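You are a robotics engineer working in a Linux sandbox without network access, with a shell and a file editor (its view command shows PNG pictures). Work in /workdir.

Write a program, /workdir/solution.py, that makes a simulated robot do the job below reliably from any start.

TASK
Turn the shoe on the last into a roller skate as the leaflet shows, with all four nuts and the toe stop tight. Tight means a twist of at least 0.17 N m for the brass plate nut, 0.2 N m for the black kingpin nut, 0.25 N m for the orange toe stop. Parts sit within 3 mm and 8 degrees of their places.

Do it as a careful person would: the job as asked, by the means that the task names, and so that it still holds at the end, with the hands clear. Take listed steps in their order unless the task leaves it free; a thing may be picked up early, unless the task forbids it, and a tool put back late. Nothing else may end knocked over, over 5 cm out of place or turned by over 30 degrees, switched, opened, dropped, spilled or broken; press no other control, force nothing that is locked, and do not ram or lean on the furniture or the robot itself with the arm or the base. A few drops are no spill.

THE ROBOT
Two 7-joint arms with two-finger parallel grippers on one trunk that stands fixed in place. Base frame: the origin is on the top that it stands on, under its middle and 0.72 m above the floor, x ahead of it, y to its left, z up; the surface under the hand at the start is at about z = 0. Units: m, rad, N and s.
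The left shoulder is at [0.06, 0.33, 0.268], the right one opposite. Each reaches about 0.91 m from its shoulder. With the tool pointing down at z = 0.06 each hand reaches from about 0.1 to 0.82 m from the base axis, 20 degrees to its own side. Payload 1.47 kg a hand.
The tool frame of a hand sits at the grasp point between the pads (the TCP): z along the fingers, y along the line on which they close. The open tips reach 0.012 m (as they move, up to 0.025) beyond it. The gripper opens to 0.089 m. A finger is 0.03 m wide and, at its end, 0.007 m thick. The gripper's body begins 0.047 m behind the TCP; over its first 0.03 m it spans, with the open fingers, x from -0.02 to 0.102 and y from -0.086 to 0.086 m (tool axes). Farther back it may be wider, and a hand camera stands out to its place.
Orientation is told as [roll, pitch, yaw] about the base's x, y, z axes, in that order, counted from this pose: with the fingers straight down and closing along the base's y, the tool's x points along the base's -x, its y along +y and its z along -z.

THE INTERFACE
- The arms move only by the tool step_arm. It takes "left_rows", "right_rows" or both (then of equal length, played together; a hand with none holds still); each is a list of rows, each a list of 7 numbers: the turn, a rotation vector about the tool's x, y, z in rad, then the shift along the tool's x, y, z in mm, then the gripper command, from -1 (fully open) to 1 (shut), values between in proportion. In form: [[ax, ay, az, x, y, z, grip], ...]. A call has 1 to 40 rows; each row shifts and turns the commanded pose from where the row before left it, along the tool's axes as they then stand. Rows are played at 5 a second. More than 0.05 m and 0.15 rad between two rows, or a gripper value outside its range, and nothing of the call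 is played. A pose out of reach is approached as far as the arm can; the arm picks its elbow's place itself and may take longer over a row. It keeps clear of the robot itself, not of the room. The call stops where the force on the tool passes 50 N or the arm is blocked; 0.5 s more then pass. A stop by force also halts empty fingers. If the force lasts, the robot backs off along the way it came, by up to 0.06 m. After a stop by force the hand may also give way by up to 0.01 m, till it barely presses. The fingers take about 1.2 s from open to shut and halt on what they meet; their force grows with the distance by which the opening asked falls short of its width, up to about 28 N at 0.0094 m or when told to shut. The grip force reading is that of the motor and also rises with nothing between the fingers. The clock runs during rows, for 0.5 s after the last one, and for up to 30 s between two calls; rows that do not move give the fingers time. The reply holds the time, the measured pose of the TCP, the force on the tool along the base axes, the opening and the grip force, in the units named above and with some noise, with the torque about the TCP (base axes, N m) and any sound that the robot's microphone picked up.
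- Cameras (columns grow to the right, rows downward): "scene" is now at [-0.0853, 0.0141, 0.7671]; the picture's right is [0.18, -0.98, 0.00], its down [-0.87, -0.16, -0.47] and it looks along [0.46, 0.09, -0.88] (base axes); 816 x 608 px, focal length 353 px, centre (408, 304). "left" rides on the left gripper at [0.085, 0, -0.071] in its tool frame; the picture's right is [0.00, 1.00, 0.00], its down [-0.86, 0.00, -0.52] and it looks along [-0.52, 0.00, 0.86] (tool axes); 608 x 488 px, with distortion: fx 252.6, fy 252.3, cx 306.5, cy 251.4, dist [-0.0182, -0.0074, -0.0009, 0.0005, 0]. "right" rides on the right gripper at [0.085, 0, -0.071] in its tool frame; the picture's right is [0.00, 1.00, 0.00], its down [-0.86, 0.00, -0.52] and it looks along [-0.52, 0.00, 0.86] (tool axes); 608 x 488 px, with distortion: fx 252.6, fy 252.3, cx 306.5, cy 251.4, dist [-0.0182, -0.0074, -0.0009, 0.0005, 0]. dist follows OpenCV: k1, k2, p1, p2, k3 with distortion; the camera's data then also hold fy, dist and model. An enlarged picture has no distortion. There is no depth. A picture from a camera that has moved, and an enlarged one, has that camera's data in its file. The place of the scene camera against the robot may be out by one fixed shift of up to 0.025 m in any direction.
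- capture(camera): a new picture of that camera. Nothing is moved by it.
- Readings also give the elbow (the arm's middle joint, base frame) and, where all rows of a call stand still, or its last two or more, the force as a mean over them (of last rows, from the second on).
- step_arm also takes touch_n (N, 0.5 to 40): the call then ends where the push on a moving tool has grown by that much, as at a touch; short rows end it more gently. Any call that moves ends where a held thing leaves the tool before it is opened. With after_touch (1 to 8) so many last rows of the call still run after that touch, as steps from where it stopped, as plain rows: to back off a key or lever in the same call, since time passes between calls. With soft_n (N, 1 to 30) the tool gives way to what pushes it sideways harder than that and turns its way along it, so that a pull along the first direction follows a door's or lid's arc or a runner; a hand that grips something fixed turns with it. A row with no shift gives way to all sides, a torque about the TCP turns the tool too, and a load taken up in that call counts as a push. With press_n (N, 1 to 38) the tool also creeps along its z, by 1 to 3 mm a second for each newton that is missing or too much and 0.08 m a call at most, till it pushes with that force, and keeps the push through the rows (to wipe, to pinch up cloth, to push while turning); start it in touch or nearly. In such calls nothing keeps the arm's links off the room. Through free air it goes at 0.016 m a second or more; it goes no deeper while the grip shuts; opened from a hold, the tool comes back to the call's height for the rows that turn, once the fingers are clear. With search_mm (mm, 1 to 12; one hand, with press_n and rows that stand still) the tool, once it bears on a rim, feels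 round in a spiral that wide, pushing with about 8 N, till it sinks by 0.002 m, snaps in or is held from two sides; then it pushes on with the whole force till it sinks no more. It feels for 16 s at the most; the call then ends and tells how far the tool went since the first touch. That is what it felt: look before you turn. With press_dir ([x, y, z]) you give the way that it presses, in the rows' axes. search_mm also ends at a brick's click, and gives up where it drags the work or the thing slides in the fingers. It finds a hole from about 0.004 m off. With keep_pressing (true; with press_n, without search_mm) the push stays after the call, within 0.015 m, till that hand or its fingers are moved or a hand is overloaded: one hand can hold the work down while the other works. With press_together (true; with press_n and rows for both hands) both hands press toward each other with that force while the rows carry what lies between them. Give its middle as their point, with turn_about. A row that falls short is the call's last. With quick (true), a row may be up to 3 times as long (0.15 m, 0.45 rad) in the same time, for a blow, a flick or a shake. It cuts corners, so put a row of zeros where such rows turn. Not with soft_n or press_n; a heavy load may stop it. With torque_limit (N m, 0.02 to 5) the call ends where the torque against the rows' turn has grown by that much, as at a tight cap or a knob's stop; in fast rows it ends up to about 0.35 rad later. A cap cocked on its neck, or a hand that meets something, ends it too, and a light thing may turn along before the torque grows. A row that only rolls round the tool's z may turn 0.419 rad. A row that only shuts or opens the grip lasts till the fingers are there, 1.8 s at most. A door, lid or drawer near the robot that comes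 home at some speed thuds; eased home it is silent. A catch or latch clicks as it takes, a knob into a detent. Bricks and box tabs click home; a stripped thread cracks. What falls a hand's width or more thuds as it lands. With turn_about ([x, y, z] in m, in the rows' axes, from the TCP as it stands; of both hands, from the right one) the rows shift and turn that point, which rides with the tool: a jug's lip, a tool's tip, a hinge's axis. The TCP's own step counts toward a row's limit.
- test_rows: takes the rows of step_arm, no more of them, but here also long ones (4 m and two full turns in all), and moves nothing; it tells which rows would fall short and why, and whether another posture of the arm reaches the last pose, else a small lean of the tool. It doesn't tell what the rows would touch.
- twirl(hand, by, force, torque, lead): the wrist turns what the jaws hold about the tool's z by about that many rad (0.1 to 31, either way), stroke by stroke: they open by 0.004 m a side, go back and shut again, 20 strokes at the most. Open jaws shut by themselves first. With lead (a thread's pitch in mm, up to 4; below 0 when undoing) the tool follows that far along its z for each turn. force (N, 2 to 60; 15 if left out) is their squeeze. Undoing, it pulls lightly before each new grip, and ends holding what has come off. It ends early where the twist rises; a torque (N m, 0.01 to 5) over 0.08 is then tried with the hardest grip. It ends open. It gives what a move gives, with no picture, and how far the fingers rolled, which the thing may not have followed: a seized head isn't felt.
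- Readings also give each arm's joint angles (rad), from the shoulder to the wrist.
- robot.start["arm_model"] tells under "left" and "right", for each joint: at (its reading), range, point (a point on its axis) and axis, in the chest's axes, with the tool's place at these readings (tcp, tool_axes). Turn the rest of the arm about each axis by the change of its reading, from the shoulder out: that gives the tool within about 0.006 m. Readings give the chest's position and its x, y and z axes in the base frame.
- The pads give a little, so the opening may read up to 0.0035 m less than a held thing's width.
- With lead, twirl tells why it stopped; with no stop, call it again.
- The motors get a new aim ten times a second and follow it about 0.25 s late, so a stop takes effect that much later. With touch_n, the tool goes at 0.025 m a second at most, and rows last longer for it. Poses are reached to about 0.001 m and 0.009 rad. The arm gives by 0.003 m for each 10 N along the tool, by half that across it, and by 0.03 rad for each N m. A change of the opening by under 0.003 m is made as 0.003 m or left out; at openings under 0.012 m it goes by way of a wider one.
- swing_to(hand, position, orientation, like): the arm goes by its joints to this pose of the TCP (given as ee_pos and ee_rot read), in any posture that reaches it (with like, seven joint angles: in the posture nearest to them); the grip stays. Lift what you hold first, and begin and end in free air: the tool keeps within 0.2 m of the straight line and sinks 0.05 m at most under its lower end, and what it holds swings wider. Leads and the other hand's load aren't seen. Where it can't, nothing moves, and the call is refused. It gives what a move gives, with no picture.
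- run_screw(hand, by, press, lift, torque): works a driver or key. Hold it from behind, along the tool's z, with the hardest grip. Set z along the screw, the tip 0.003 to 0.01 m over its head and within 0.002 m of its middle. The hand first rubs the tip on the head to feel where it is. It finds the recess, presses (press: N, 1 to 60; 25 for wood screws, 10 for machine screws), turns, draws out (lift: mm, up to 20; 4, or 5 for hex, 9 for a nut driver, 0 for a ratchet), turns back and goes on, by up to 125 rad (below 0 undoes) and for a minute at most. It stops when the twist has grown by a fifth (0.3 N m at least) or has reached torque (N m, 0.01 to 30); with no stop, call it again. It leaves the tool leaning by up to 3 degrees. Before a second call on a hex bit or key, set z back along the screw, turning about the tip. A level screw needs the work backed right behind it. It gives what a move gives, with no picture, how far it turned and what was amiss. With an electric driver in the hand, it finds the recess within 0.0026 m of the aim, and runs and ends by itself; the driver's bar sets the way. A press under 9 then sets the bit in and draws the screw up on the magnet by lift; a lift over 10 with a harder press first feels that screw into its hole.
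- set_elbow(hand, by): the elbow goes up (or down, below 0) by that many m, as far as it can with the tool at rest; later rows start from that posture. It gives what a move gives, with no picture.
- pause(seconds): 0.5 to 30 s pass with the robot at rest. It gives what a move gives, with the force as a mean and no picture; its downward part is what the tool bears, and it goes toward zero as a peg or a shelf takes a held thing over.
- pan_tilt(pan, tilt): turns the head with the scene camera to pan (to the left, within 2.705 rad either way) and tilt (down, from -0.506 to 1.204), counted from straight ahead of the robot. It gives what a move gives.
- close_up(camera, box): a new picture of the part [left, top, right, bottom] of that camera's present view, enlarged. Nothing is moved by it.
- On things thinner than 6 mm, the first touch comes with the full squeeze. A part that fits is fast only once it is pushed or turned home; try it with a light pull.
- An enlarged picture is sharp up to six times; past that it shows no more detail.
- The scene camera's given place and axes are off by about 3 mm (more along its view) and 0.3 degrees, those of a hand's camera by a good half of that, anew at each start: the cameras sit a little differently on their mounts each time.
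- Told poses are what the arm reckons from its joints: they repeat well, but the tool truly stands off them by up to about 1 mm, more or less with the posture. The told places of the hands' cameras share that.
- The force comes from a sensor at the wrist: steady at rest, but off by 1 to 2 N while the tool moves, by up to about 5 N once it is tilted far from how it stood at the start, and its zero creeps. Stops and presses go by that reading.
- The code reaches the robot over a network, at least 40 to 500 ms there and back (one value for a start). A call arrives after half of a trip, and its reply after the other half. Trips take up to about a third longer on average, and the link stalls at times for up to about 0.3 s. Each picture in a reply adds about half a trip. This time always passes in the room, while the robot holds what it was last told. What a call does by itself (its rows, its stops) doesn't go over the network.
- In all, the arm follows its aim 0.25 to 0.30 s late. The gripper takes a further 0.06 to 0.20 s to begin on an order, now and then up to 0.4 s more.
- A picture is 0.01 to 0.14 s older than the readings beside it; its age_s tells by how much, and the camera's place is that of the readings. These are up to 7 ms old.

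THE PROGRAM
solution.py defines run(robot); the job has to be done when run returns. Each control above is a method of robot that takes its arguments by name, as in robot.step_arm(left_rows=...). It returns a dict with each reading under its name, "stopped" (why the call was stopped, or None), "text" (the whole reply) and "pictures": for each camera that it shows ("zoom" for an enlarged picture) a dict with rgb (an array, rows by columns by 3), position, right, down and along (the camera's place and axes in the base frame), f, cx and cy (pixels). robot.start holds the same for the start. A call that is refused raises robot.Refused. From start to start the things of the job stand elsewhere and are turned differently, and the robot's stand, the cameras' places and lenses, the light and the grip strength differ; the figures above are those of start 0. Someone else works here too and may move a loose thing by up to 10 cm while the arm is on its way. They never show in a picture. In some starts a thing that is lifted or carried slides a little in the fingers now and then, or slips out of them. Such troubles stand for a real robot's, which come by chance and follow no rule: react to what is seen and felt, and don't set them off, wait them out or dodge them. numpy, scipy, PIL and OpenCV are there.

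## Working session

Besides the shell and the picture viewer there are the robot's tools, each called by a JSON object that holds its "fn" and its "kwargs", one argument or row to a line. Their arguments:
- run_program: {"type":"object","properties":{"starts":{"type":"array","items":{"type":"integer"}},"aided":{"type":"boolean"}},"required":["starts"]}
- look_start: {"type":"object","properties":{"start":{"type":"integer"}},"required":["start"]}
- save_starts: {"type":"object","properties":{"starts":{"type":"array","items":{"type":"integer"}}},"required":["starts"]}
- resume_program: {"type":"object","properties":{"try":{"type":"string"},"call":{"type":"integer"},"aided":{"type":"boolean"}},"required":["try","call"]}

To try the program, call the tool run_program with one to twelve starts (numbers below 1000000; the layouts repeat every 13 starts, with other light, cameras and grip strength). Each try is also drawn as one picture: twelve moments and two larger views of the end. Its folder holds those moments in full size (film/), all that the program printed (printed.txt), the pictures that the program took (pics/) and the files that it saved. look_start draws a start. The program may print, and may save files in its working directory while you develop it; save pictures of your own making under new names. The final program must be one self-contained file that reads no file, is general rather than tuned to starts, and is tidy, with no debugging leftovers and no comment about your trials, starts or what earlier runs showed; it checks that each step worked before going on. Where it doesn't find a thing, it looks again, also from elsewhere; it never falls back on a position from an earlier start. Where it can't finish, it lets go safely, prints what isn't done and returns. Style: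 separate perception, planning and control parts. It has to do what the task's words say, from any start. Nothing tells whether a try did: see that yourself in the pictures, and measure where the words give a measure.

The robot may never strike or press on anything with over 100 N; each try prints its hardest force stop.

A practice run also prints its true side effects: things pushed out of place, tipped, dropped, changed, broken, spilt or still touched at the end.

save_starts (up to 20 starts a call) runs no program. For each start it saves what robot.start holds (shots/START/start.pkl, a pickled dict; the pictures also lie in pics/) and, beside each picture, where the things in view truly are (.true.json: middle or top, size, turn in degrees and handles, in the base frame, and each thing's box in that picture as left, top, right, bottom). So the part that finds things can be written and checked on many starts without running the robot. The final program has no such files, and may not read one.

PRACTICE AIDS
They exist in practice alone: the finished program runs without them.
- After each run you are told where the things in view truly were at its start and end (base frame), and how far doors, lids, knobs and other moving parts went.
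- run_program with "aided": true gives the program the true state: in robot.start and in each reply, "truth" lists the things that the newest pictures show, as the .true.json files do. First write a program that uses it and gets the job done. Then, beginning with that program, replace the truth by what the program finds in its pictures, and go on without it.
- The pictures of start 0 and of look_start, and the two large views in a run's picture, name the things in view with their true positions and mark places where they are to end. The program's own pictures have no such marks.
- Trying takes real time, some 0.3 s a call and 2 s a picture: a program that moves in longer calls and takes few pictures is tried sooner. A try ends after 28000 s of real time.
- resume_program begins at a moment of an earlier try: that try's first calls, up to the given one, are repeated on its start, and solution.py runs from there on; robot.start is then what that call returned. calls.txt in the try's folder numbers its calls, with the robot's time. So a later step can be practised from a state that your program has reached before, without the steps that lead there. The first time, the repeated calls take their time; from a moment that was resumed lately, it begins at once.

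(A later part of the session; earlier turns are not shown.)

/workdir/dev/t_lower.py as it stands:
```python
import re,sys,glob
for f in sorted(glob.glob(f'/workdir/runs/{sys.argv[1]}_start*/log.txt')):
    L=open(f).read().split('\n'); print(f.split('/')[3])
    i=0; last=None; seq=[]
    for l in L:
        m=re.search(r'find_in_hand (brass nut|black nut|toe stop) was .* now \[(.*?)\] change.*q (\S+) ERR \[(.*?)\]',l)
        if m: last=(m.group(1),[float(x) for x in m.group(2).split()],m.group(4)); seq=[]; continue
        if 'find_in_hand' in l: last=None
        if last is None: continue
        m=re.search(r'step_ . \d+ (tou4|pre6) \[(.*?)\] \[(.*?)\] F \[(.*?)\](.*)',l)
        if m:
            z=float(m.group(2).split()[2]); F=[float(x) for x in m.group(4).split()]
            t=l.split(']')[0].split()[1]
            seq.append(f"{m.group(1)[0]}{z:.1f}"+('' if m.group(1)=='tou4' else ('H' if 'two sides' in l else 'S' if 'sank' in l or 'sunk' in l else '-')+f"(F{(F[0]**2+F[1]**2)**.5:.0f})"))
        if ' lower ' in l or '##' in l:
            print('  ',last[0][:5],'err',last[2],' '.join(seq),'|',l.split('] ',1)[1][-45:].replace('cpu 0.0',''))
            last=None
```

```bash
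cd /workdir/runs; sed -n '605,618p;788,802p' 018_start54/log.txt | cut -c1-200;  sed -n '940,1000p' 018_start54/log.txt | cut -c1-190; cd ../dev; python3 t_lower.py 018 | cut -c1-200 | head -80
```

```text
[345 399] best_grasp R plate c 0.1 at [411.8  44.1  45.8] tilt 0 lean 0 held [-14.    0.   24.6] op 52 cpu 0.0
[346 404]   . step_ r 1  [428.6   3.3 160.4] [ -0.   0. -60.] F [-0.3 -0.1 -0.6] Tz 0.01 w 52.0 j7 -1.35 
[347 405]   . swing r 0  [411.7  44.5 145.5] [  0.   0. -90.] F [-0.7 -0.7 -0.2] Tz 0.01 w 52.0 j7 -0.74 
[348 405]   . close_up [0, 0, 608, 488]
[348 405] identify 1 at [411.8  30.1  21.2] x2 -> plate [411.7  30.1  21.4] tilt 0 hd 90 q 0.73 ERR [-0.3 -0.5  1. ] true tilt 0 yaw 90.0 cpu 1.1
[348 405] best_grasp R plate c 0.0 at [411.7  44.   46. ] tilt 0 lean 0 held [-14.    0.   24.6] op 52 cpu 0.0
[350 408]   . step_ r 3  [412.3  44.5  91.1] [  0.   0. -90.] F [-0.5 -1.  -0.4] Tz 0.01 w 52.0 j7 -0.74 
[351 410]   . step_ r 4 tou7 [411.8  44.   60. ] [  0.   0. -90.] F [-0.2 -0.5 -0.4] Tz 0.01 w 52.0 j7 -0.74 
[352 412]   . step_ r 5 tou4 [411.6  44.1  46.5] [  0.   0. -90.] F [-0.8 -0.6 -0.3] Tz 0.01 w 52.0 j7 -0.74 
[353 414]   . step_ r 1  [411.6  44.2  46.6] [  0.   0. -90.] F [-0.5  0.1 -0.6] Tz 0.04 w 40.0 j7 -0.74 
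[354 415]   . step_ r 2 tou15 [411.1  43.5  60.9] [  0.   0. -90.] F [-0.7 -0.4 -2.7] Tz 0.01 w 40.0 j7 -0.74 
[355 417]   . step_ r 3  [411.8  43.9 106.9] [  0.   0. -90.] F [-0.3 -0.7 -0.5] Tz 0.01 w 22.0 j7 -0.74 STOP 3 (right hand): the held thing left the tool; the commanded pose is now the
[355 417] ## plate: the plate left the fingers
[356 419]   . swing r 0  [266.7  34.4 276.5] [  0.   0. -90.] F [-0.7 -0.8 -0.3] Tz 0.02 w 0.0 j7 -0.51 
[486 665] ## brass nut at the heel: done
[487 668]   . swing l 0  [266.9  57.8 261. ] [  0.   0. 180.] F [ 0.  -0.4  0. ] Tz 0.0 w 25.2 j7 0.9 
[488 668]   . capture 
[489 673]   . swing l 0  [267.2  58.1 260.8] [-0.  0. -0.] F [-0.1 -0.6 -0.1] Tz 0.0 w 25.2 j7 -2.22 
[490 673]   . capture 
[490 673] measure_plate [0.9 0.9 0. ] -0.90 cpu 0.4
[491 675]   . swing l 0  [278.4   2.4 260.9] [ 0.  0. -0.] F [-0.4 -0.2  0.1] Tz 0.0 w 25.2 j7 -2.17 
[492 675]   . capture 
[493 675]   . close_up [144, 202, 248, 285]
[493 675] identify 6 at [292.6 -82.2 161.3] x1 -> None cpu 0.5
[494 675]   . close_up [235, 112, 373, 223]
[494 675] identify 6 at [236.    3.  161.2] x1 -> None cpu 0.6
[494 675] ## brass nut at the toe: the brass nut is no longer where it was seen
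[495 679]   . swing l 0  [266.3  57.6 261.5] [-0.  0. -1.] F [-0.2 -0.6  0.1] Tz 0.0 w 25.2 j7 -2.23 
[496 679]   . capture 
[586 835]   . step_ l 5 tou4 [337.7 531.   26.3] [ -0.  -0. 180.] F [-0.2 -0.6  0.1] Tz -0.01 w 32.8 j7 -0.62 
[587 836]   . step_ l 1  [337.6 531.   26.2] [ -0.  -0. 180.] F [-0.3 -0.4  0.5] Tz 0.0 w 20.8 j7 -0.62 
[588 838]   . step_ l 2 tou15 [337.5 530.9  41.6] [ -0.  -0. 180.] F [-0.2 -0.5  0. ] Tz 0.0 w 20.8 j7 -0.62 
[589 839]   . step_ l 3  [337.7 531.   87.9] [ -0.  -0. 180.] F [-0.4 -0.8  0. ] Tz 0.0 w 20.8 j7 -0.62 
[590 841]   . swing l 0  [337.6 531.5 319.7] [ -0.  -0. 180.] F [-0.3 -0.5 -0.1] Tz 0.0 w 20.8 j7 -0.62 
[591 844]   . swing l 0  [263.2  54.4 252.6] [   0.    0. -136.] F [-0.6 -0.6 -0.3] Tz 0.0 w 20.8 j7 1.71 
[592 844]   . close_up [251, 265, 354, 348]
[592 844] find_in_hand brass nut was [ 3.2  0.  20.2] now [ 3.5 -0.  20.7] change [-0.3  0.  -0.5] [ 0.  -0.1  0. ] q 0.58 ERR [-0.2 -0.1 -0.1] true tilt 180 yaw -15.0 cpu 0.1
[593 846]   . step_ l 3  [262.8  55.4 253.4] [   0.    0. -151.] F [ 0.  -0.5 -0.1] Tz 0.0 w 20.8 j7 1.46 
[594 849]   . step_ l 6 tou7 [262.8  55.5 201.4] [   0.    0. -151.] F [-0.3 -0.5 -0.1] Tz 0.01 w 20.8 j7 1.46 
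[595 851]   . step_ l 6 tou4 [262.8  55.4 194.7] [   0.    0. -151.] F [ 0.2 -1.   0.5] Tz 0.0 w 20.8 j7 1.46 STOP 5 (left hand): touch; the c
[596 853]   . step_ l 5 pre6 [263.2  55.  188.2] [   0.    0. -151.] F [ 0.1 -3.6  0.6] Tz 0.0 w 20.8 j7 1.46 
[596 853] lower brass nut at the toe off [ 0.1 -0.1 -1.3] cpu 0.0
[597 854]   . step_ l 1  [263.2  56.2 187.1] [   0.    0. -151.] F [-0.2 -0.4  0.2] Tz 0.0 w 26.8 j7 1.46 
[598 855]   . step_ l 1  [263.3  56.  187.2] [   0.    0. -151.] F [-0.3 -0.7  0.1] Tz 0.01 w 26.8 j7 1.46 
[599 856]   . step_ l 4  [265.8  57.6 187.8] [ -0.   0. -85.] F [-0.2 -0.7  0. ] Tz 0.0 w 26.8 j7 2.52 
[600 858]   . step_ l 1  [265.9  57.4 187.9] [ -0.   0. -86.] F [ 0.2 -0.7  0.1] Tz 0.0 w 20.8 j7 2.52 
[601 861]   . step_ l 13 tor0.1 [265.5  56.5 187.7] [ -0.   0. -19.] F [-3.  -2.2  2.9] Tz 0.0 w 20.8 j7 -2.26 
[602 863]   . step_ l 1  [265.4  57.3 186.9] [  0.   0. -19.] F [-0.1 -1.8  0.2] Tz -0.01 w 25.6 j7 -2.25 
[603 866]   . step_ l 13  [265.5  57.6 186.9] [   0.    0. -101.] F [-0.1 -0.7 -0.5] Tz 0.01 w 25.6 j7 2.26 
[604 868]   . step_ l 1  [266.1  57.4 188.1] [   0.    0. -101.] F [ 1.  -0.7  0.4] Tz 0.0 w 20.0 j7 2.26 
[605 871]   . step_ l 12 tor0.1 [265.7  56.1 187.8] [ -0.   0. -20.] F [-0.8 -1.6  4.9] Tz 0.01 w 20.0 j7 -2.26 
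[606 872]   . step_ l 1  [265.5  56.4 187.6] [ -0.   0. -20.] F [-0.3 -0.4  0. ] Tz 0.0 w 25.2 j7 -2.27 
[607 876]   . step_ l 13  [265.8  57.5 186.8] [  -0.    0. -101.] F [-0.7 -0.6 -0.1] Tz 0.01 w 25.2 j7 2.26 
[608 877]   . step_ l 1  [266.1  57.4 186.9] [  -0.    0. -100.] F [ 1.  -1.2  0.3] Tz 0.01 w 20.8 j7 2.26 
[609 880]   . step_ l 12 tor0.1 [265.7  57.  186.8] [  0.   0. -19.] F [-0.1 -2.4  2.9] Tz 0.01 w 20.8 j7 -2.26 
[610 882]   . step_ l 1  [265.8  57.  185.9] [  0.   0. -19.] F [ 0.9 -2.6 -0.1] Tz -0.04 w 25.2 j7 -2.26 
[611 885]   . step_ l 13  [265.5  57.3 186.5] [  -0.    0. -100.] F [-0.4 -0.5  0.1] Tz 0.01 w 25.6 j7 2.27 
[612 887]   . step_ l 1  [265.9  57.4 186.7] [  -0.    0. -101.] F [ 1.1 -0.8  0.5] Tz 0.01 w 20.8 j7 2.27 
[613 890]   . step_ l 12 tor0.1 [265.5  56.5 186.7] [ -0.   0. -20.] F [-0.7 -1.8  2.7] Tz 0.01 w 20.8 j7 -2.27 
[614 892]   . step_ l 1  [265.6  57.1 186. ] [  1.   0. -19.] F [ 0.3 -2.5  1.2] Tz -0.02 w 25.6 j7 -2.27 
[615 895]   . step_ l 13  [265.5  57.3 186.1] [  -0.    0. -100.] F [-0.7 -0.7  0.1] Tz 0.0 w 26.0 j7 2.27 
[616 897]   . step_ l 1  [266.   57.4 187.1] [  -0.    0. -100.] F [ 1.9 -0.2  0.5] Tz 0.0 w 20.0 j7 2.27 
[617 900]   . step_ l 12 tor0.1 [265.2  56.9 186.9] [  0.   0. -20.] F [-0.9 -1.5  3.3] Tz 0.01 w 20.0 j7 -2.27 
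[618 901]   . step_ l 1  [266.2  57.2 184.9] [  0.   0. -20.] F [ 0.5 -1.   0.3] Tz -0.02 w 25.2 j7 -2.27 
[619 904]   . step_ l 13  [265.7  58.1 185.7] [  -0.    0. -100.] F [-0.6 -0.2  0.2] Tz 0.0 w 25.2 j7 2.26 
[620 906]   . step_ l 1  [266.2  57.  185.9] [  -0.    0. -100.] F [ 0.4 -1.3  0.5] Tz 0.0 w 20.8 j7 2.26 
[621 909]   . step_ l 12 tor0.1 [266.1  56.9 185.7] [ -0.   0. -19.] F [-0.3 -2.9  2.6] Tz 0.0 w 20.8 j7 -2.27 
[622 910]   . step_ l 1  [266.1  56.9 184.8] [  0.   0. -19.] F [ 1.  -4.2  0.6] Tz -0.05 w 25.2 j7 -2.27 
[623 913]   . step_ l 13  [265.8  57.2 185.7] [  -0.    0. -100.] F [-0.2 -0.6  0.7] Tz 0.0 w 25.6 j7 2.28 
[624 915]   . step_ l 1  [266.   57.2 185.9] [  -0.    0. -100.] F [-0.2 -1.1  0.7] Tz -0.01 w 20.8 j7 2.28 
[625 918]   . step_ l 12 tor0.1 [265.7  57.  185.7] [ -0.   0. -20.] F [-0.9 -2.7  2.8] Tz 0.0 w 20.8 j7 -2.28 
[626 920]   . step_ l 1  [266.2  57.  184.7] [  0.   0. -19.] F [ 1.  -1.7  0.1] Tz -0.05 w 26.0 j7 -2.28 
[627 923]   . step_ l 13  [265.7  57.4 186. ] [  -0.    0. -100.] F [-0.1 -1.   0.8] Tz -0.01 w 26.0 j7 2.28 
[628 924]   . step_ l 1  [266.   57.4 186.1] [  -0.    0. -100.] F [-0.2 -1.1  0.7] Tz 0.0 w 20.4 j7 2.28 
[629 928]   . step_ l 12 tor0.1 [265.5  57.2 185.6] [  0.   0. -19.] F [-1.3 -0.3  3.3] Tz 0.0 w 20.0 j7 -2.28 
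[630 929]   . step_ l 1  [265.7  56.9 184.5] [  0.   0. -20.] F [ 1.4 -1.9  0.7] Tz -0.07 w 25.2 j7 -2.28 
[631 933]   . step_ l 13  [265.9  57.3 185.3] [  -0.    0. -100.] F [-0.4 -0.4  0.2] Tz -0.01 w 25.2 j7 2.27 
[632 935]   . step_ l 1  [266.   57.4 185.2] [  -0.    0. -100.] F [-0.2 -0.9  0.4] Tz -0.02 w 20.8 j7 2.27 
[633 938]   . step_ l 12 tor0.1 [265.8  56.9 185. ] [  0.   0. -19.] F [ 0.1 -0.9  3.5] Tz 0.01 w 20.8 j7 -2.28 
[634 939]   . step_ l 1  [266.1  57.  184.2] [  0.   0. -19.] F [ 0.4 -3.5  0.9] Tz -0.04 w 25.2 j7 -2.29 
[635 943]   . step_ l 13  [266.2  57.4 184.8] [ -0.   0. -99.] F [-0.5 -0.2  0.1] Tz 0.0 w 25.6 j7 2.29 
[636 944]   . step_ l 1  [265.9  57.2 185.8] [ -0.   0. -99.] F [-0.7 -1.8  2.5] Tz -0.01 w 20.8 j7 2.29 
[637 947]   . step_ l 12 tor0.1 [265.2  57.2 185. ] [  0.   0. -19.] F [ 0.  -0.2  4.3] Tz 0.01 w 20.8 j7 -2.27 
[638 949]   . step_ l 1  [265.4  56.4 184.6] [  0.   0. -19.] F [ 0.3 -3.7  2. ] Tz -0.04 w 25.6 j7 -2.28 
[639 952]   . step_ l 13  [265.4  57.2 184.9] [ -0.   0. -99.] F [-0.5 -0.4  0.2] Tz 0.0 w 26.0 j7 2.28 
[640 954]   . step_ l 1  [265.5  57.4 184.7] [ -0.   0. -99.] F [-0.4 -0.3  0.4] Tz -0.01 w 20.4 j7 2.28 
[641 957]   . step_ l 12 tor0.1 [265.8  57.  184.5] [  0.   0. -19.] F [ 0.  -1.3  3.4] Tz 0.0 w 20.0 j7 -2.28 
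[642 958]   . step_ l 1  [266.3  57.3 183.7] [  0.   0. -19.] F [ 1.7 -3.5  1. ] Tz -0.08 w 24.8 j7 -2.28 
[643 961]   . step_ l 13  [265.8  58.2 184.5] [ -0.   0. -99.] F [-0.2 -0.8  0.1] Tz 0.0 w 25.2 j7 2.28 
[644 963]   . step_ l 1  [265.6  57.2 184.4] [ -0.   0. -99.] F [ 0.5 -1.7  0.4] Tz 0.0 w 20.4 j7 2.28 
018_start52
   brass err -0.6 -0.5 -0.5 t197.4 p192.4-(F0) |  nut at the heel off [ 1.2 -1.2 -0. ] 
   brass err -0.2  1.   0.1 t191.7 | s nut at the toe off [ 0.4  0.6 -0.1] 
   black err -0.6  0.6  0.4 t232.1 | ack nut at the heel off [1.  0.1 0.1] 
   black err -0.9 -0.3  0.5 t231.4 | k nut at the toe off [ 0.4 -0.3  0.1] 
   toe s err -0.4  0.7  1.1 t218.9 p214.7-(F3) | lower toe stop off [0.6 0.8 0.4] 
018_start53
   brass err -0.2 -0.7  0.2 t195.7 p190.8-(F7) |  nut at the heel off [-0.8  0.4  0.1] 
   brass err  0.3 -0.1  0.9 t196.0 p192.9-(F1) | rass nut at the toe off [0.6 0.6 2.2] 
018_start54
   brass err 0.1 0.1 0.8 t190.3 |  nut at the heel off [ 0.5 -1.3  0.6] 
   brass err -0.2 -0.1 -0.1 t194.7 p188.2-(F4) | s nut at the toe off [ 0.1 -0.1 -1.3] 
018_start55
   brass err  0.1 -1.   0.3 t190.1 |  nut at the heel off [-0.2 -0.2 -0.2] 
   brass err -0.  -0.3  0.4 t195.9 p190.6-(F8) | s nut at the toe off [-0.8  0.8  0.1] 
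   black err  1.  -1.   0.1 t234.1 | ack nut at the heel off [0.3 0.4 0.4] 
   black err -0.5 -0.3  0.3 t235.1 p231.9-(F3) | k nut at the toe off [-0.5  0.8 -0.3] 
   toe s err -0.7 -0.7  1.6 t219.5 p219.5-(F3) p213.8H(F1) | lower toe stop off [-1.   0.9  0. ] 
018_start56
   brass err -1.7  0.4  0.4 t197.9 p192.0-(F2) |  nut at the heel off [-0.1 -1.1  0.5] 
   brass err -0.1  0.1  0.7 t196.6 p191.6-(F4) | s nut at the toe off [ 0.3  0.3 -0. ] 
   black err -0.4  0.5 -0.3 t232.5 |  nut at the heel off [-0.4 -0.5 -0.1] 
018_start57
   brass err  0.6  0.8 -0.1 t194.6 p190.2-(F5) |  nut at the heel off [-1.4 -0.4 -0.3] 
   brass err  0.1 -0.3  0.7 t196.2 p190.6-(F4) | s nut at the toe off [-0.7  0.2  0.3] 
   black err 0.2 0.1 0.4 t234.8 p231.8-(F5) |  nut at the heel off [-0.9 -0.4  0.1] 
   black err 1.8 0.  0.3 t231.9 | lack nut at the toe off [0.6 0.  0.4] 
018_start58
   brass err -0.4 -0.  -0.1 t189.8 | ass nut at the heel off [0.2 0.5 0.1] 
   brass err  0.6 -0.1  0.3 t189.8 | rass nut at the toe off [ 1.  0. -0.] 
   black err -0.4 -1.2 -0.1 t233.1 |  nut at the heel off [ 0.4 -0.   0.2] 
   black err -0.4 -0.6 -0.2 t232.5 | k nut at the toe off [-0.1  0.2 -0.3] 
   toe s err -0.2 -0.1  1.  t219.8 p219.7-(F3) p214.8H(F1) | lower toe stop off [0.1 1.3 0.5] 
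018_start59
   brass err -0.   0.1  0.6 t190.6 |  nut at the heel off [ 0.3 -0.5  0.5] 
   brass err -0.1  0.6  1.1 t191.0 | s nut at the toe off [ 0.3 -0.2  0.5] 
   black err -0.6 -0.9  0.4 t236.5 p236.4-(F2) p232.0H(F1) |  nut at the heel off [-1.9  0.5 -0.4] 
   black err -0.5  0.4  0.7 t232.4 | k nut at the toe off [ 0.  -0.3  0. ] 
   toe s err -0.8  0.6  1.4 t214.9 | lower toe stop off [0.1 0.3 0.2] 
018_start60
018_start61
   brass err -0.7  0.8 -0.3 t196.8 p196.8-(F2) p190.9H(F1) |  nut at the heel off [-1.6  0.5  0.1] 
   brass err  0.4 -0.2 -0.1 t196.4 p196.2-(F3) p189.7H(F1) | s nut at the toe off [-0.5  1.2 -1.6] 
018_start63
   brass err -0.6 -1.  -0.2 t190.5 | ass nut at the heel off [0.4 0.1 0.3] 
   brass err -0.1 -0.1 -0.1 t190.8 | s nut at the toe off [ 0.2 -0.   0.1] 
   black err -0.4 -1.2  0.2 t233.2 | ack nut at the heel off [0.5 0.1 0. ] 
   black err -0.6 -0.3  0.5 t232.7 | k nut at the toe off [ 0.2  0.1 -0. ] 
   toe s err -0.5  0.2  1.8 t214.4 | lower toe stop off [-0.   0.7  0.4] 
018_start64
   brass err  0.  -0.5 -0.  t190.3 |  nut at the heel off [ 0.2 -0.6 -0.2] 
   brass err  0.  -0.3  0.4 t191.9 | s nut at the toe off [ 0.8  0.3 -0.5] 
   black err -0.2 -0.6  0.1 t232.3 |  nut at the heel off [ 0.5 -0.5 -0.1] 
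   black err -0.5 -0.2  0.1 t232.4 | k nut at the toe off [ 0.  -0.6 -0.1] 
   toe s err -0.4  0.1  1.7 t214.4 | lower toe stop off [0.5 0.9 0.1] 
```

```bash
cd /workdir/runs; for n in 56 58 63 64; do echo == $n; grep -n "brass\|^\[[0-9 ]*\] search" 018_start$n/log.txt | grep -v "find_on_pin\|lower\|in_hand" | cut -c1-190 | head -24; done
```

```text
== 56
55:[34 49] identify 6 at [226.2 306.6  20. ] x1 -> brass nut [227.5 306.7  17. ] tilt 0 hd 0 q 1.02 ERR [-0.5 -0.3  0. ] true tilt 0 yaw 118.0 cpu 0.6
57:[35 49] identify 6 at [186.2 322.6  20. ] x1 -> brass nut [182.5 321.6  17. ] tilt 0 hd 0 q 0.97 ERR [-0.5 -0.4  0. ] true tilt 0 yaw 24.0 cpu 0.2
101:[61 95] search 15 known; missing [] cpu 24.5
141:[91 162] identify 6 at [227.5 306.7  17. ] x1 -> brass nut [228.1 307.8  17. ] tilt 0 hd 0 q 0.86 ERR [0.1 0.8 0. ] true tilt 0 yaw 118.0 cpu 0.3
142:[91 162] best_grasp L brass nut c 4.0 at [230.3 305.6  40.2] tilt 15 lean 15 held [ 3.   0.  23.2] op 33 cpu 13.8
147:[95 185] identify 6 at [228.1 307.8  17. ] x2 -> brass nut [228.  307.5  17. ] tilt 0 hd 0 q 0.92 ERR [-0.   0.5  0. ] true tilt 0 yaw 118.0 cpu 0.4
148:[95 185] best_grasp L brass nut c 3.7 at [230.2 305.3  40.2] tilt 15 lean 15 held [ 3.   0.  23.2] op 33 cpu 3.1
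205:[149 312] look_at_pin brass nut at the heel h -0.2 q 0.79 cpu 0.2
206:[149 312] ## brass nut at the heel: done
218:[158 325] identify 6 at [182.5 321.6  17. ] x1 -> brass nut [183.1 322.5  17. ] tilt 0 hd 0 q 0.99 ERR [0.1 0.5 0. ] true tilt 0 yaw 24.0 cpu 0.2
219:[158 325] best_grasp L brass nut c 5.9 at [185.8 320.9  40.2] tilt 15 lean 15 held [ 3.   0.  23.2] op 33 cpu 10.8
223:[161 344] identify 6 at [183.1 322.5  17. ] x2 -> brass nut [183.1 322.5  17. ] tilt 0 hd 0 q 0.97 ERR [0.1 0.5 0. ] true tilt 0 yaw 24.0 cpu 0.4
224:[161 344] best_grasp L brass nut c 5.6 at [185.8 321.   40.2] tilt 15 lean 15 held [ 3.   0.  23.2] op 33 cpu 5.5
231:[168 363] ## brass nut at the toe: the jaws did not get the brass nut
246:[178 383] look_at_pin brass nut at the toe h -0.9 q 0.10 cpu 0.7
253:[183 388] identify 6 at [254.2 294.6  20. ] x1 -> brass nut [254.6 293.8  17. ] tilt 0 hd 0 q 1.00 ERR [-0.4  0.8  0. ] true tilt 0 yaw 23.0 cpu 0.2
254:[183 388] ## brass nut at the toe: the brass nut is no longer where it was seen
269:[193 411] look_at_pin brass nut at the toe h 0.9 q 0.08 cpu 0.8
274:[197 416] identify 6 at [254.6 293.8  17. ] x1 -> brass nut [254.2 293.6  17. ] tilt 0 hd 0 q 0.95 ERR [-0.8  0.6  0. ] true tilt 0 yaw 23.0 cpu 0.3
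275:[197 416] best_grasp L brass nut c 2.2 at [257.3 288.2  39.5] tilt 8 lean 8 held [ 3.   0.  23.2] op 33 cpu 4.6
278:[199 424] identify 6 at [254.2 293.6  17. ] x2 -> brass nut [254.4 293.6  17. ] tilt 0 hd 0 q 0.92 ERR [-0.6  0.6  0. ] true tilt 0 yaw 23.0 cpu 0.4
279:[199 424] best_grasp L brass nut c 2.1 at [257.5 288.2  39.5] tilt 8 lean 8 held [ 3.   0.  23.2] op 33 cpu 1.9
339:[256 553] look_at_pin brass nut at the toe h 1.4 q 0.68 cpu 0.2
340:[256 553] ## brass nut at the toe: done
== 58
51:[32 42] identify 6 at [428.8 389.2  20. ] x1 -> brass nut [429.6 389.3  19.5] tilt 15 hd -150 q 0.93 ERR [ 1.6 -1.7  2.5] true tilt 0 yaw 164.0 cpu 0.7
55:[34 42] identify 6 at [384.8 289.2  20. ] x1 -> brass nut [384.5 290.3  17. ] tilt 0 hd 0 q 0.93 ERR [ 0.5 -1.7  0. ] true tilt 0 yaw -60.0 cpu 0.3
97:[59 77] search 15 known; missing [] cpu 22.7
138:[87 125] search 15 known; missing [] cpu 4.6
182:[119 176] identify 6 at [429.6 389.3  19.5] x1 -> brass nut [428.5 391.3  17. ] tilt 0 hd 0 q 0.99 ERR [0.5 0.3 0. ] true tilt 0 yaw 164.0 cpu 0.2
183:[119 176] best_grasp L brass nut c 0.0 at [427.7 394.2  38.2] tilt 0 lean 0 held [ 3.   0.  21.2] op 33 cpu 0.6
187:[122 181] identify 6 at [428.5 391.3  17. ] x2 -> brass nut [428.7 391.3  17. ] tilt 0 hd 0 q 0.96 ERR [0.7 0.3 0. ] true tilt 0 yaw 164.0 cpu 0.4
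188:[122 181] best_grasp L brass nut c 0.0 at [427.9 394.2  38.2] tilt 0 lean 0 held [ 3.   0.  21.2] op 33 cpu 0.6
242:[173 285] look_at_pin brass nut at the heel h 0.3 q 0.66 cpu 0.2
243:[173 285] ## brass nut at the heel: done
252:[180 295] identify 6 at [384.5 290.3  17. ] x1 -> brass nut [384.9 291.6  17. ] tilt 0 hd 0 q 0.91 ERR [ 0.9 -0.4  0. ] true tilt 0 yaw -60.0 cpu 0.2
253:[180 295] best_grasp L brass nut c 0.0 at [387.8 292.4  38.2] tilt 0 lean 0 held [ 3.   0.  21.2] op 33 cpu 0.6
257:[183 299] identify 6 at [384.9 291.6  17. ] x2 -> brass nut [384.9 291.6  17. ] tilt 0 hd 0 q 0.93 ERR [ 0.9 -0.4  0. ] true tilt 0 yaw -60.0 cpu 1.2
258:[183 299] best_grasp L brass nut c 0.0 at [387.8 292.4  38.2] tilt 0 lean 0 held [ 3.   0.  21.2] op 33 cpu 0.5
265:[190 311] ## brass nut at the toe: the jaws did not get the brass nut
280:[200 328] look_at_pin brass nut at the toe h -1.4 q 0.15 cpu 0.8
290:[206 332] ## brass nut at the toe: the brass nut is no longer where it was seen
305:[216 352] look_at_pin brass nut at the toe h -1.7 q 0.16 cpu 0.8
309:[219 355] identify 6 at [376.8 389.2  20. ] x1 -> brass nut [376.2 387.9  17. ] tilt 0 hd 0 q 1.03 ERR [ 1.2 -1.1  0. ] true tilt 0 yaw -63.0 cpu 0.3
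310:[219 355] search 13 known; missing [] cpu 1.1
318:[224 359] identify 6 at [376.2 387.9  17. ] x1 -> brass nut [375.6 389.1  17. ] tilt 0 hd 0 q 0.88 ERR [0.6 0.1 0. ] true tilt 0 yaw -63.0 cpu 0.3
319:[224 359] best_grasp L brass nut c 0.0 at [374.1 386.5  38.2] tilt 0 lean 0 held [ 3.   0.  21.2] op 33 cpu 0.5
322:[226 364] identify 6 at [375.6 389.1  17. ] x2 -> brass nut [375.5 389.1  17. ] tilt 0 hd 0 q 0.91 ERR [0.5 0.1 0. ] true tilt 0 yaw -63.0 cpu 1.4
323:[226 364] best_grasp L brass nut c 0.0 at [374.  386.5  38.2] tilt 0 lean 0 held [ 3.   0.  21.2] op 33 cpu 0.6
== 63
49:[31 42] identify 6 at [202.4 245.4  20. ] x1 -> brass nut [203.8 246.2  17. ] tilt 0 hd 0 q 1.06 ERR [-1.2  0.2  0. ] true tilt 0 yaw -174.0 cpu 0.7
55:[34 42] identify 6 at [192.4 203.4  20. ] x1 -> brass nut [193.6 204.2  17. ] tilt 0 hd 0 q 0.99 ERR [-1.4  0.2  0. ] true tilt 0 yaw 168.0 cpu 0.7
97:[59 83] search 15 known; missing [] cpu 28.2
139:[90 138] identify 6 at [203.8 246.2  17. ] x1 -> brass nut [204.7 245.6  17. ] tilt 0 hd 0 q 0.96 ERR [-0.3 -0.4  0. ] true tilt 0 yaw -174.0 cpu 0.3
140:[90 138] best_grasp L brass nut c 4.3 at [210.  248.7  39.5] tilt 8 lean 8 held [ 3.   0.  23.2] op 33 cpu 11.2
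144:[93 155] identify 6 at [204.7 245.6  17. ] x2 -> brass nut [204.6 245.4  17. ] tilt 0 hd 0 q 0.93 ERR [-0.4 -0.6  0. ] true tilt 0 yaw -174.0 cpu 0.5
145:[93 155] best_grasp L brass nut c 4.0 at [210.  248.5  39.5] tilt 8 lean 8 held [ 3.   0.  23.2] op 33 cpu 4.9
152:[100 170] ## brass nut at the heel: the jaws did not get the brass nut
164:[108 187] look_at_pin brass nut at the heel h -1.3 q 0.03 cpu 0.5
171:[113 195] identify 6 at [288.4 255.4  20. ] x1 -> brass nut [289.6 255.4  17. ] tilt 0 hd 0 q 0.65 ERR [-0.4 -0.6  0. ] true tilt 0 yaw -178.0 cpu 0.2
173:[114 195] identify 6 at [193.6 204.2  17. ] x1 -> brass nut [194.4 203.5  17. ] tilt 0 hd 0 q 0.83 ERR [-0.6 -0.5  0. ] true tilt 0 yaw 168.0 cpu 0.2
174:[114 195] best_grasp L brass nut c 2.2 at [197.3 204.3  38.2] tilt 0 lean 0 held [ 3.   0.  21.2] op 33 cpu 3.8
180:[119 206] best_grasp L brass nut c 2.2 at [197.4 203.5  38.2] tilt 0 lean 0 held [ 3.   0.  21.2] op 33 cpu 1.8
183:[121 210] identify 6 at [194.4 203.5  17. ] x2 -> brass nut [194.3 203.5  17. ] tilt 0 hd 0 q 0.92 ERR [-0.7 -0.5  0. ] true tilt 0 yaw 168.0 cpu 0.4
184:[121 210] best_grasp L brass nut c 1.9 at [197.3 203.5  38.2] tilt 0 lean 0 held [ 3.   0.  21.2] op 33 cpu 1.4
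238:[172 316] look_at_pin brass nut at the heel h 0.4 q 0.57 cpu 0.2
239:[172 316] ## brass nut at the heel: done
249:[180 326] identify 6 at [289.6 255.4  17. ] x1 -> brass nut [290.  256.1  17. ] tilt 0 hd 0 q 0.94 ERR [0.  0.1 0. ] true tilt 0 yaw -178.0 cpu 0.3
250:[180 326] best_grasp L brass nut c 0.1 at [293.  256.1  38.2] tilt 0 lean 0 held [ 3.   0.  21.2] op 33 cpu 0.6
254:[183 331] identify 6 at [290.  256.1  17. ] x2 -> brass nut [290.  255.9  17. ] tilt 0 hd 0 q 0.92 ERR [ 0.  -0.1  0. ] true tilt 0 yaw -178.0 cpu 0.5
255:[183 331] best_grasp L brass nut c 0.0 at [293.  255.9  38.2] tilt 0 lean 0 held [ 3.   0.  21.2] op 33 cpu 0.6
265:[193 345] ## FORCED DROP brass nut at the toe [318. 168. 282.]
268:[195 348] ## brass nut at the toe: the brass nut left the fingers
282:[204 363] look_at_pin brass nut at the toe h 10.8 q 0.03 cpu 0.8
== 64
41:[27 43] identify 6 at [220.3 442.1  20. ] x1 -> brass nut [219.8 443.5  17. ] tilt 0 hd 0 q 0.99 ERR [-0.2  0.5  0. ] true tilt 0 yaw -48.0 cpu 0.2
51:[32 43] identify 6 at [370.3 316.1  20. ] x1 -> brass nut [370.7 314.9  18.5] tilt 9 hd 0 q 1.03 ERR [-0.3 -0.1  1.5] true tilt 0 yaw -81.0 cpu 0.2
99:[60 82] search 15 known; missing [] cpu 23.9
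138:[87 133] search 15 known; missing [] cpu 3.5
180:[118 186] identify 6 at [370.7 314.9  18.5] x1 -> brass nut [370.3 315.1  17. ] tilt 0 hd 0 q 0.97 ERR [-0.7  0.1  0. ] true tilt 0 yaw -81.0 cpu 0.3
181:[118 186] best_grasp L brass nut c 0.0 at [370.3 318.1  38.2] tilt 0 lean 0 held [ 3.   0.  21.2] op 33 cpu 0.6
185:[121 191] identify 6 at [370.3 315.1  17. ] x2 -> brass nut [370.3 315.2  17. ] tilt 0 hd 0 q 0.96 ERR [-0.7  0.2  0. ] true tilt 0 yaw -81.0 cpu 0.5
186:[121 191] best_grasp L brass nut c 0.0 at [370.3 318.2  38.2] tilt 0 lean 0 held [ 3.   0.  21.2] op 33 cpu 0.6
194:[129 203] ## brass nut at the heel: the brass nut left the fingers
207:[138 220] look_at_pin brass nut at the heel h -1.7 q 0.03 cpu 0.6
211:[141 223] identify 6 at [366.3 316.1  20. ] x1 -> brass nut [365.7 316.3  17. ] tilt 0 hd 0 q 1.01 ERR [-1.3  0.3  0. ] true tilt 0 yaw -99.0 cpu 0.3
212:[141 223] search 14 known; missing [] cpu 1.3
220:[146 227] identify 6 at [365.7 316.3  17. ] x1 -> brass nut [366.1 316.2  17. ] tilt 0 hd 0 q 0.91 ERR [-0.9  0.2  0. ] true tilt 0 yaw -99.0 cpu 0.3
221:[146 227] best_grasp L brass nut c 0.0 at [363.2 315.4  38.2] tilt 0 lean 0 held [ 3.   0.  21.2] op 33 cpu 0.7
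225:[149 235] identify 6 at [366.1 316.2  17. ] x2 -> brass nut [366.  316.3  17. ] tilt 0 hd 0 q 0.89 ERR [-1.   0.3  0. ] true tilt 0 yaw -99.0 cpu 1.3
226:[149 235] best_grasp L brass nut c 0.0 at [363.1 315.5  38.2] tilt 0 lean 0 held [ 3.   0.  21.2] op 33 cpu 0.6
281:[201 346] look_at_pin brass nut at the heel h 0.7 q 0.65 cpu 0.2
282:[201 346] ## brass nut at the heel: done
291:[208 358] identify 6 at [219.8 443.5  17. ] x1 -> brass nut [219.4 443.4  17. ] tilt 0 hd 0 q 0.91 ERR [-0.6  0.4  0. ] true tilt 0 yaw -48.0 cpu 0.2
292:[208 358] best_grasp L brass nut c 2.2 at [221.1 449.4  39.5] tilt 8 lean 8 held [ 3.   0.  23.2] op 33 cpu 7.2
296:[211 369] identify 6 at [219.4 443.4  17. ] x2 -> brass nut [219.3 443.3  17. ] tilt 0 hd 0 q 0.90 ERR [-0.7  0.3  0. ] true tilt 0 yaw -48.0 cpu 0.4
297:[211 369] best_grasp L brass nut c 2.1 at [220.9 449.3  39.5] tilt 8 lean 8 held [ 3.   0.  23.2] op 33 cpu 1.8
304:[218 382] ## brass nut at the toe: the jaws did not get the brass nut
318:[227 399] look_at_pin brass nut at the toe h -1.2 q 0.03 cpu 0.8
```

```bash
cd /workdir; ls; ls src dev; wc -l src/*.py
```

```text
dev
pics
runs
shots
solution.py
src
start0
dev:
base.py
build.sh
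cal.pkl
col.pkl
collect.py
cred.npy
cred.pkl
data.py
debug.py
e1.py
e2.py
e3.py
e4.py
e5.py
e6.py
e7.py
e8.py
ed.py
fake.py
grid.py
kin.py
leaf.py
leaflet.png
leaflet_s.png
lib.py
m1.png
m2.png
montage.py
poses.pkl
recs015.pkl
runs.py
src_015
src_017
src_018
t_c.py
t_chain.py
t_col.py
t_col2.py
t_col3.py
t_cred.py
t_cred2.py
t_cred3.py
t_dims.py
t_dims2.py
t_dims3.py
t_dims4.py
t_dims5.py
t_find.py
t_find2.py
t_hand.py
t_id.py
t_id2.py
t_k.py
t_lower.py
t_patch.py
t_pin.py
t_plan.py
t_ref.py
t_reg.py
t_sole.py
t_studs.py
t_tight.py
t_tight2.py
t_top.py
t_truck.py
t_v1.py
t_v2.py
t_v3.py
t_v4.py
t_why.py
tri.py
v1.png
v2.png
x_drop.py
x_probe.py
x_short.py

src:
a_geometry.py
b_kit.py
c1_fitting.py
c2_finding.py
d_motion.py
e_grasping.py
f_arm.py
g_looking.py
h_handling.py
  276 src/a_geometry.py
  184 src/b_kit.py
  170 src/c1_fitting.py
  324 src/c2_finding.py
  207 src/d_motion.py
  181 src/e_grasping.py
  187 src/f_arm.py
  194 src/g_looking.py
  323 src/h_handling.py
 2046 total
```

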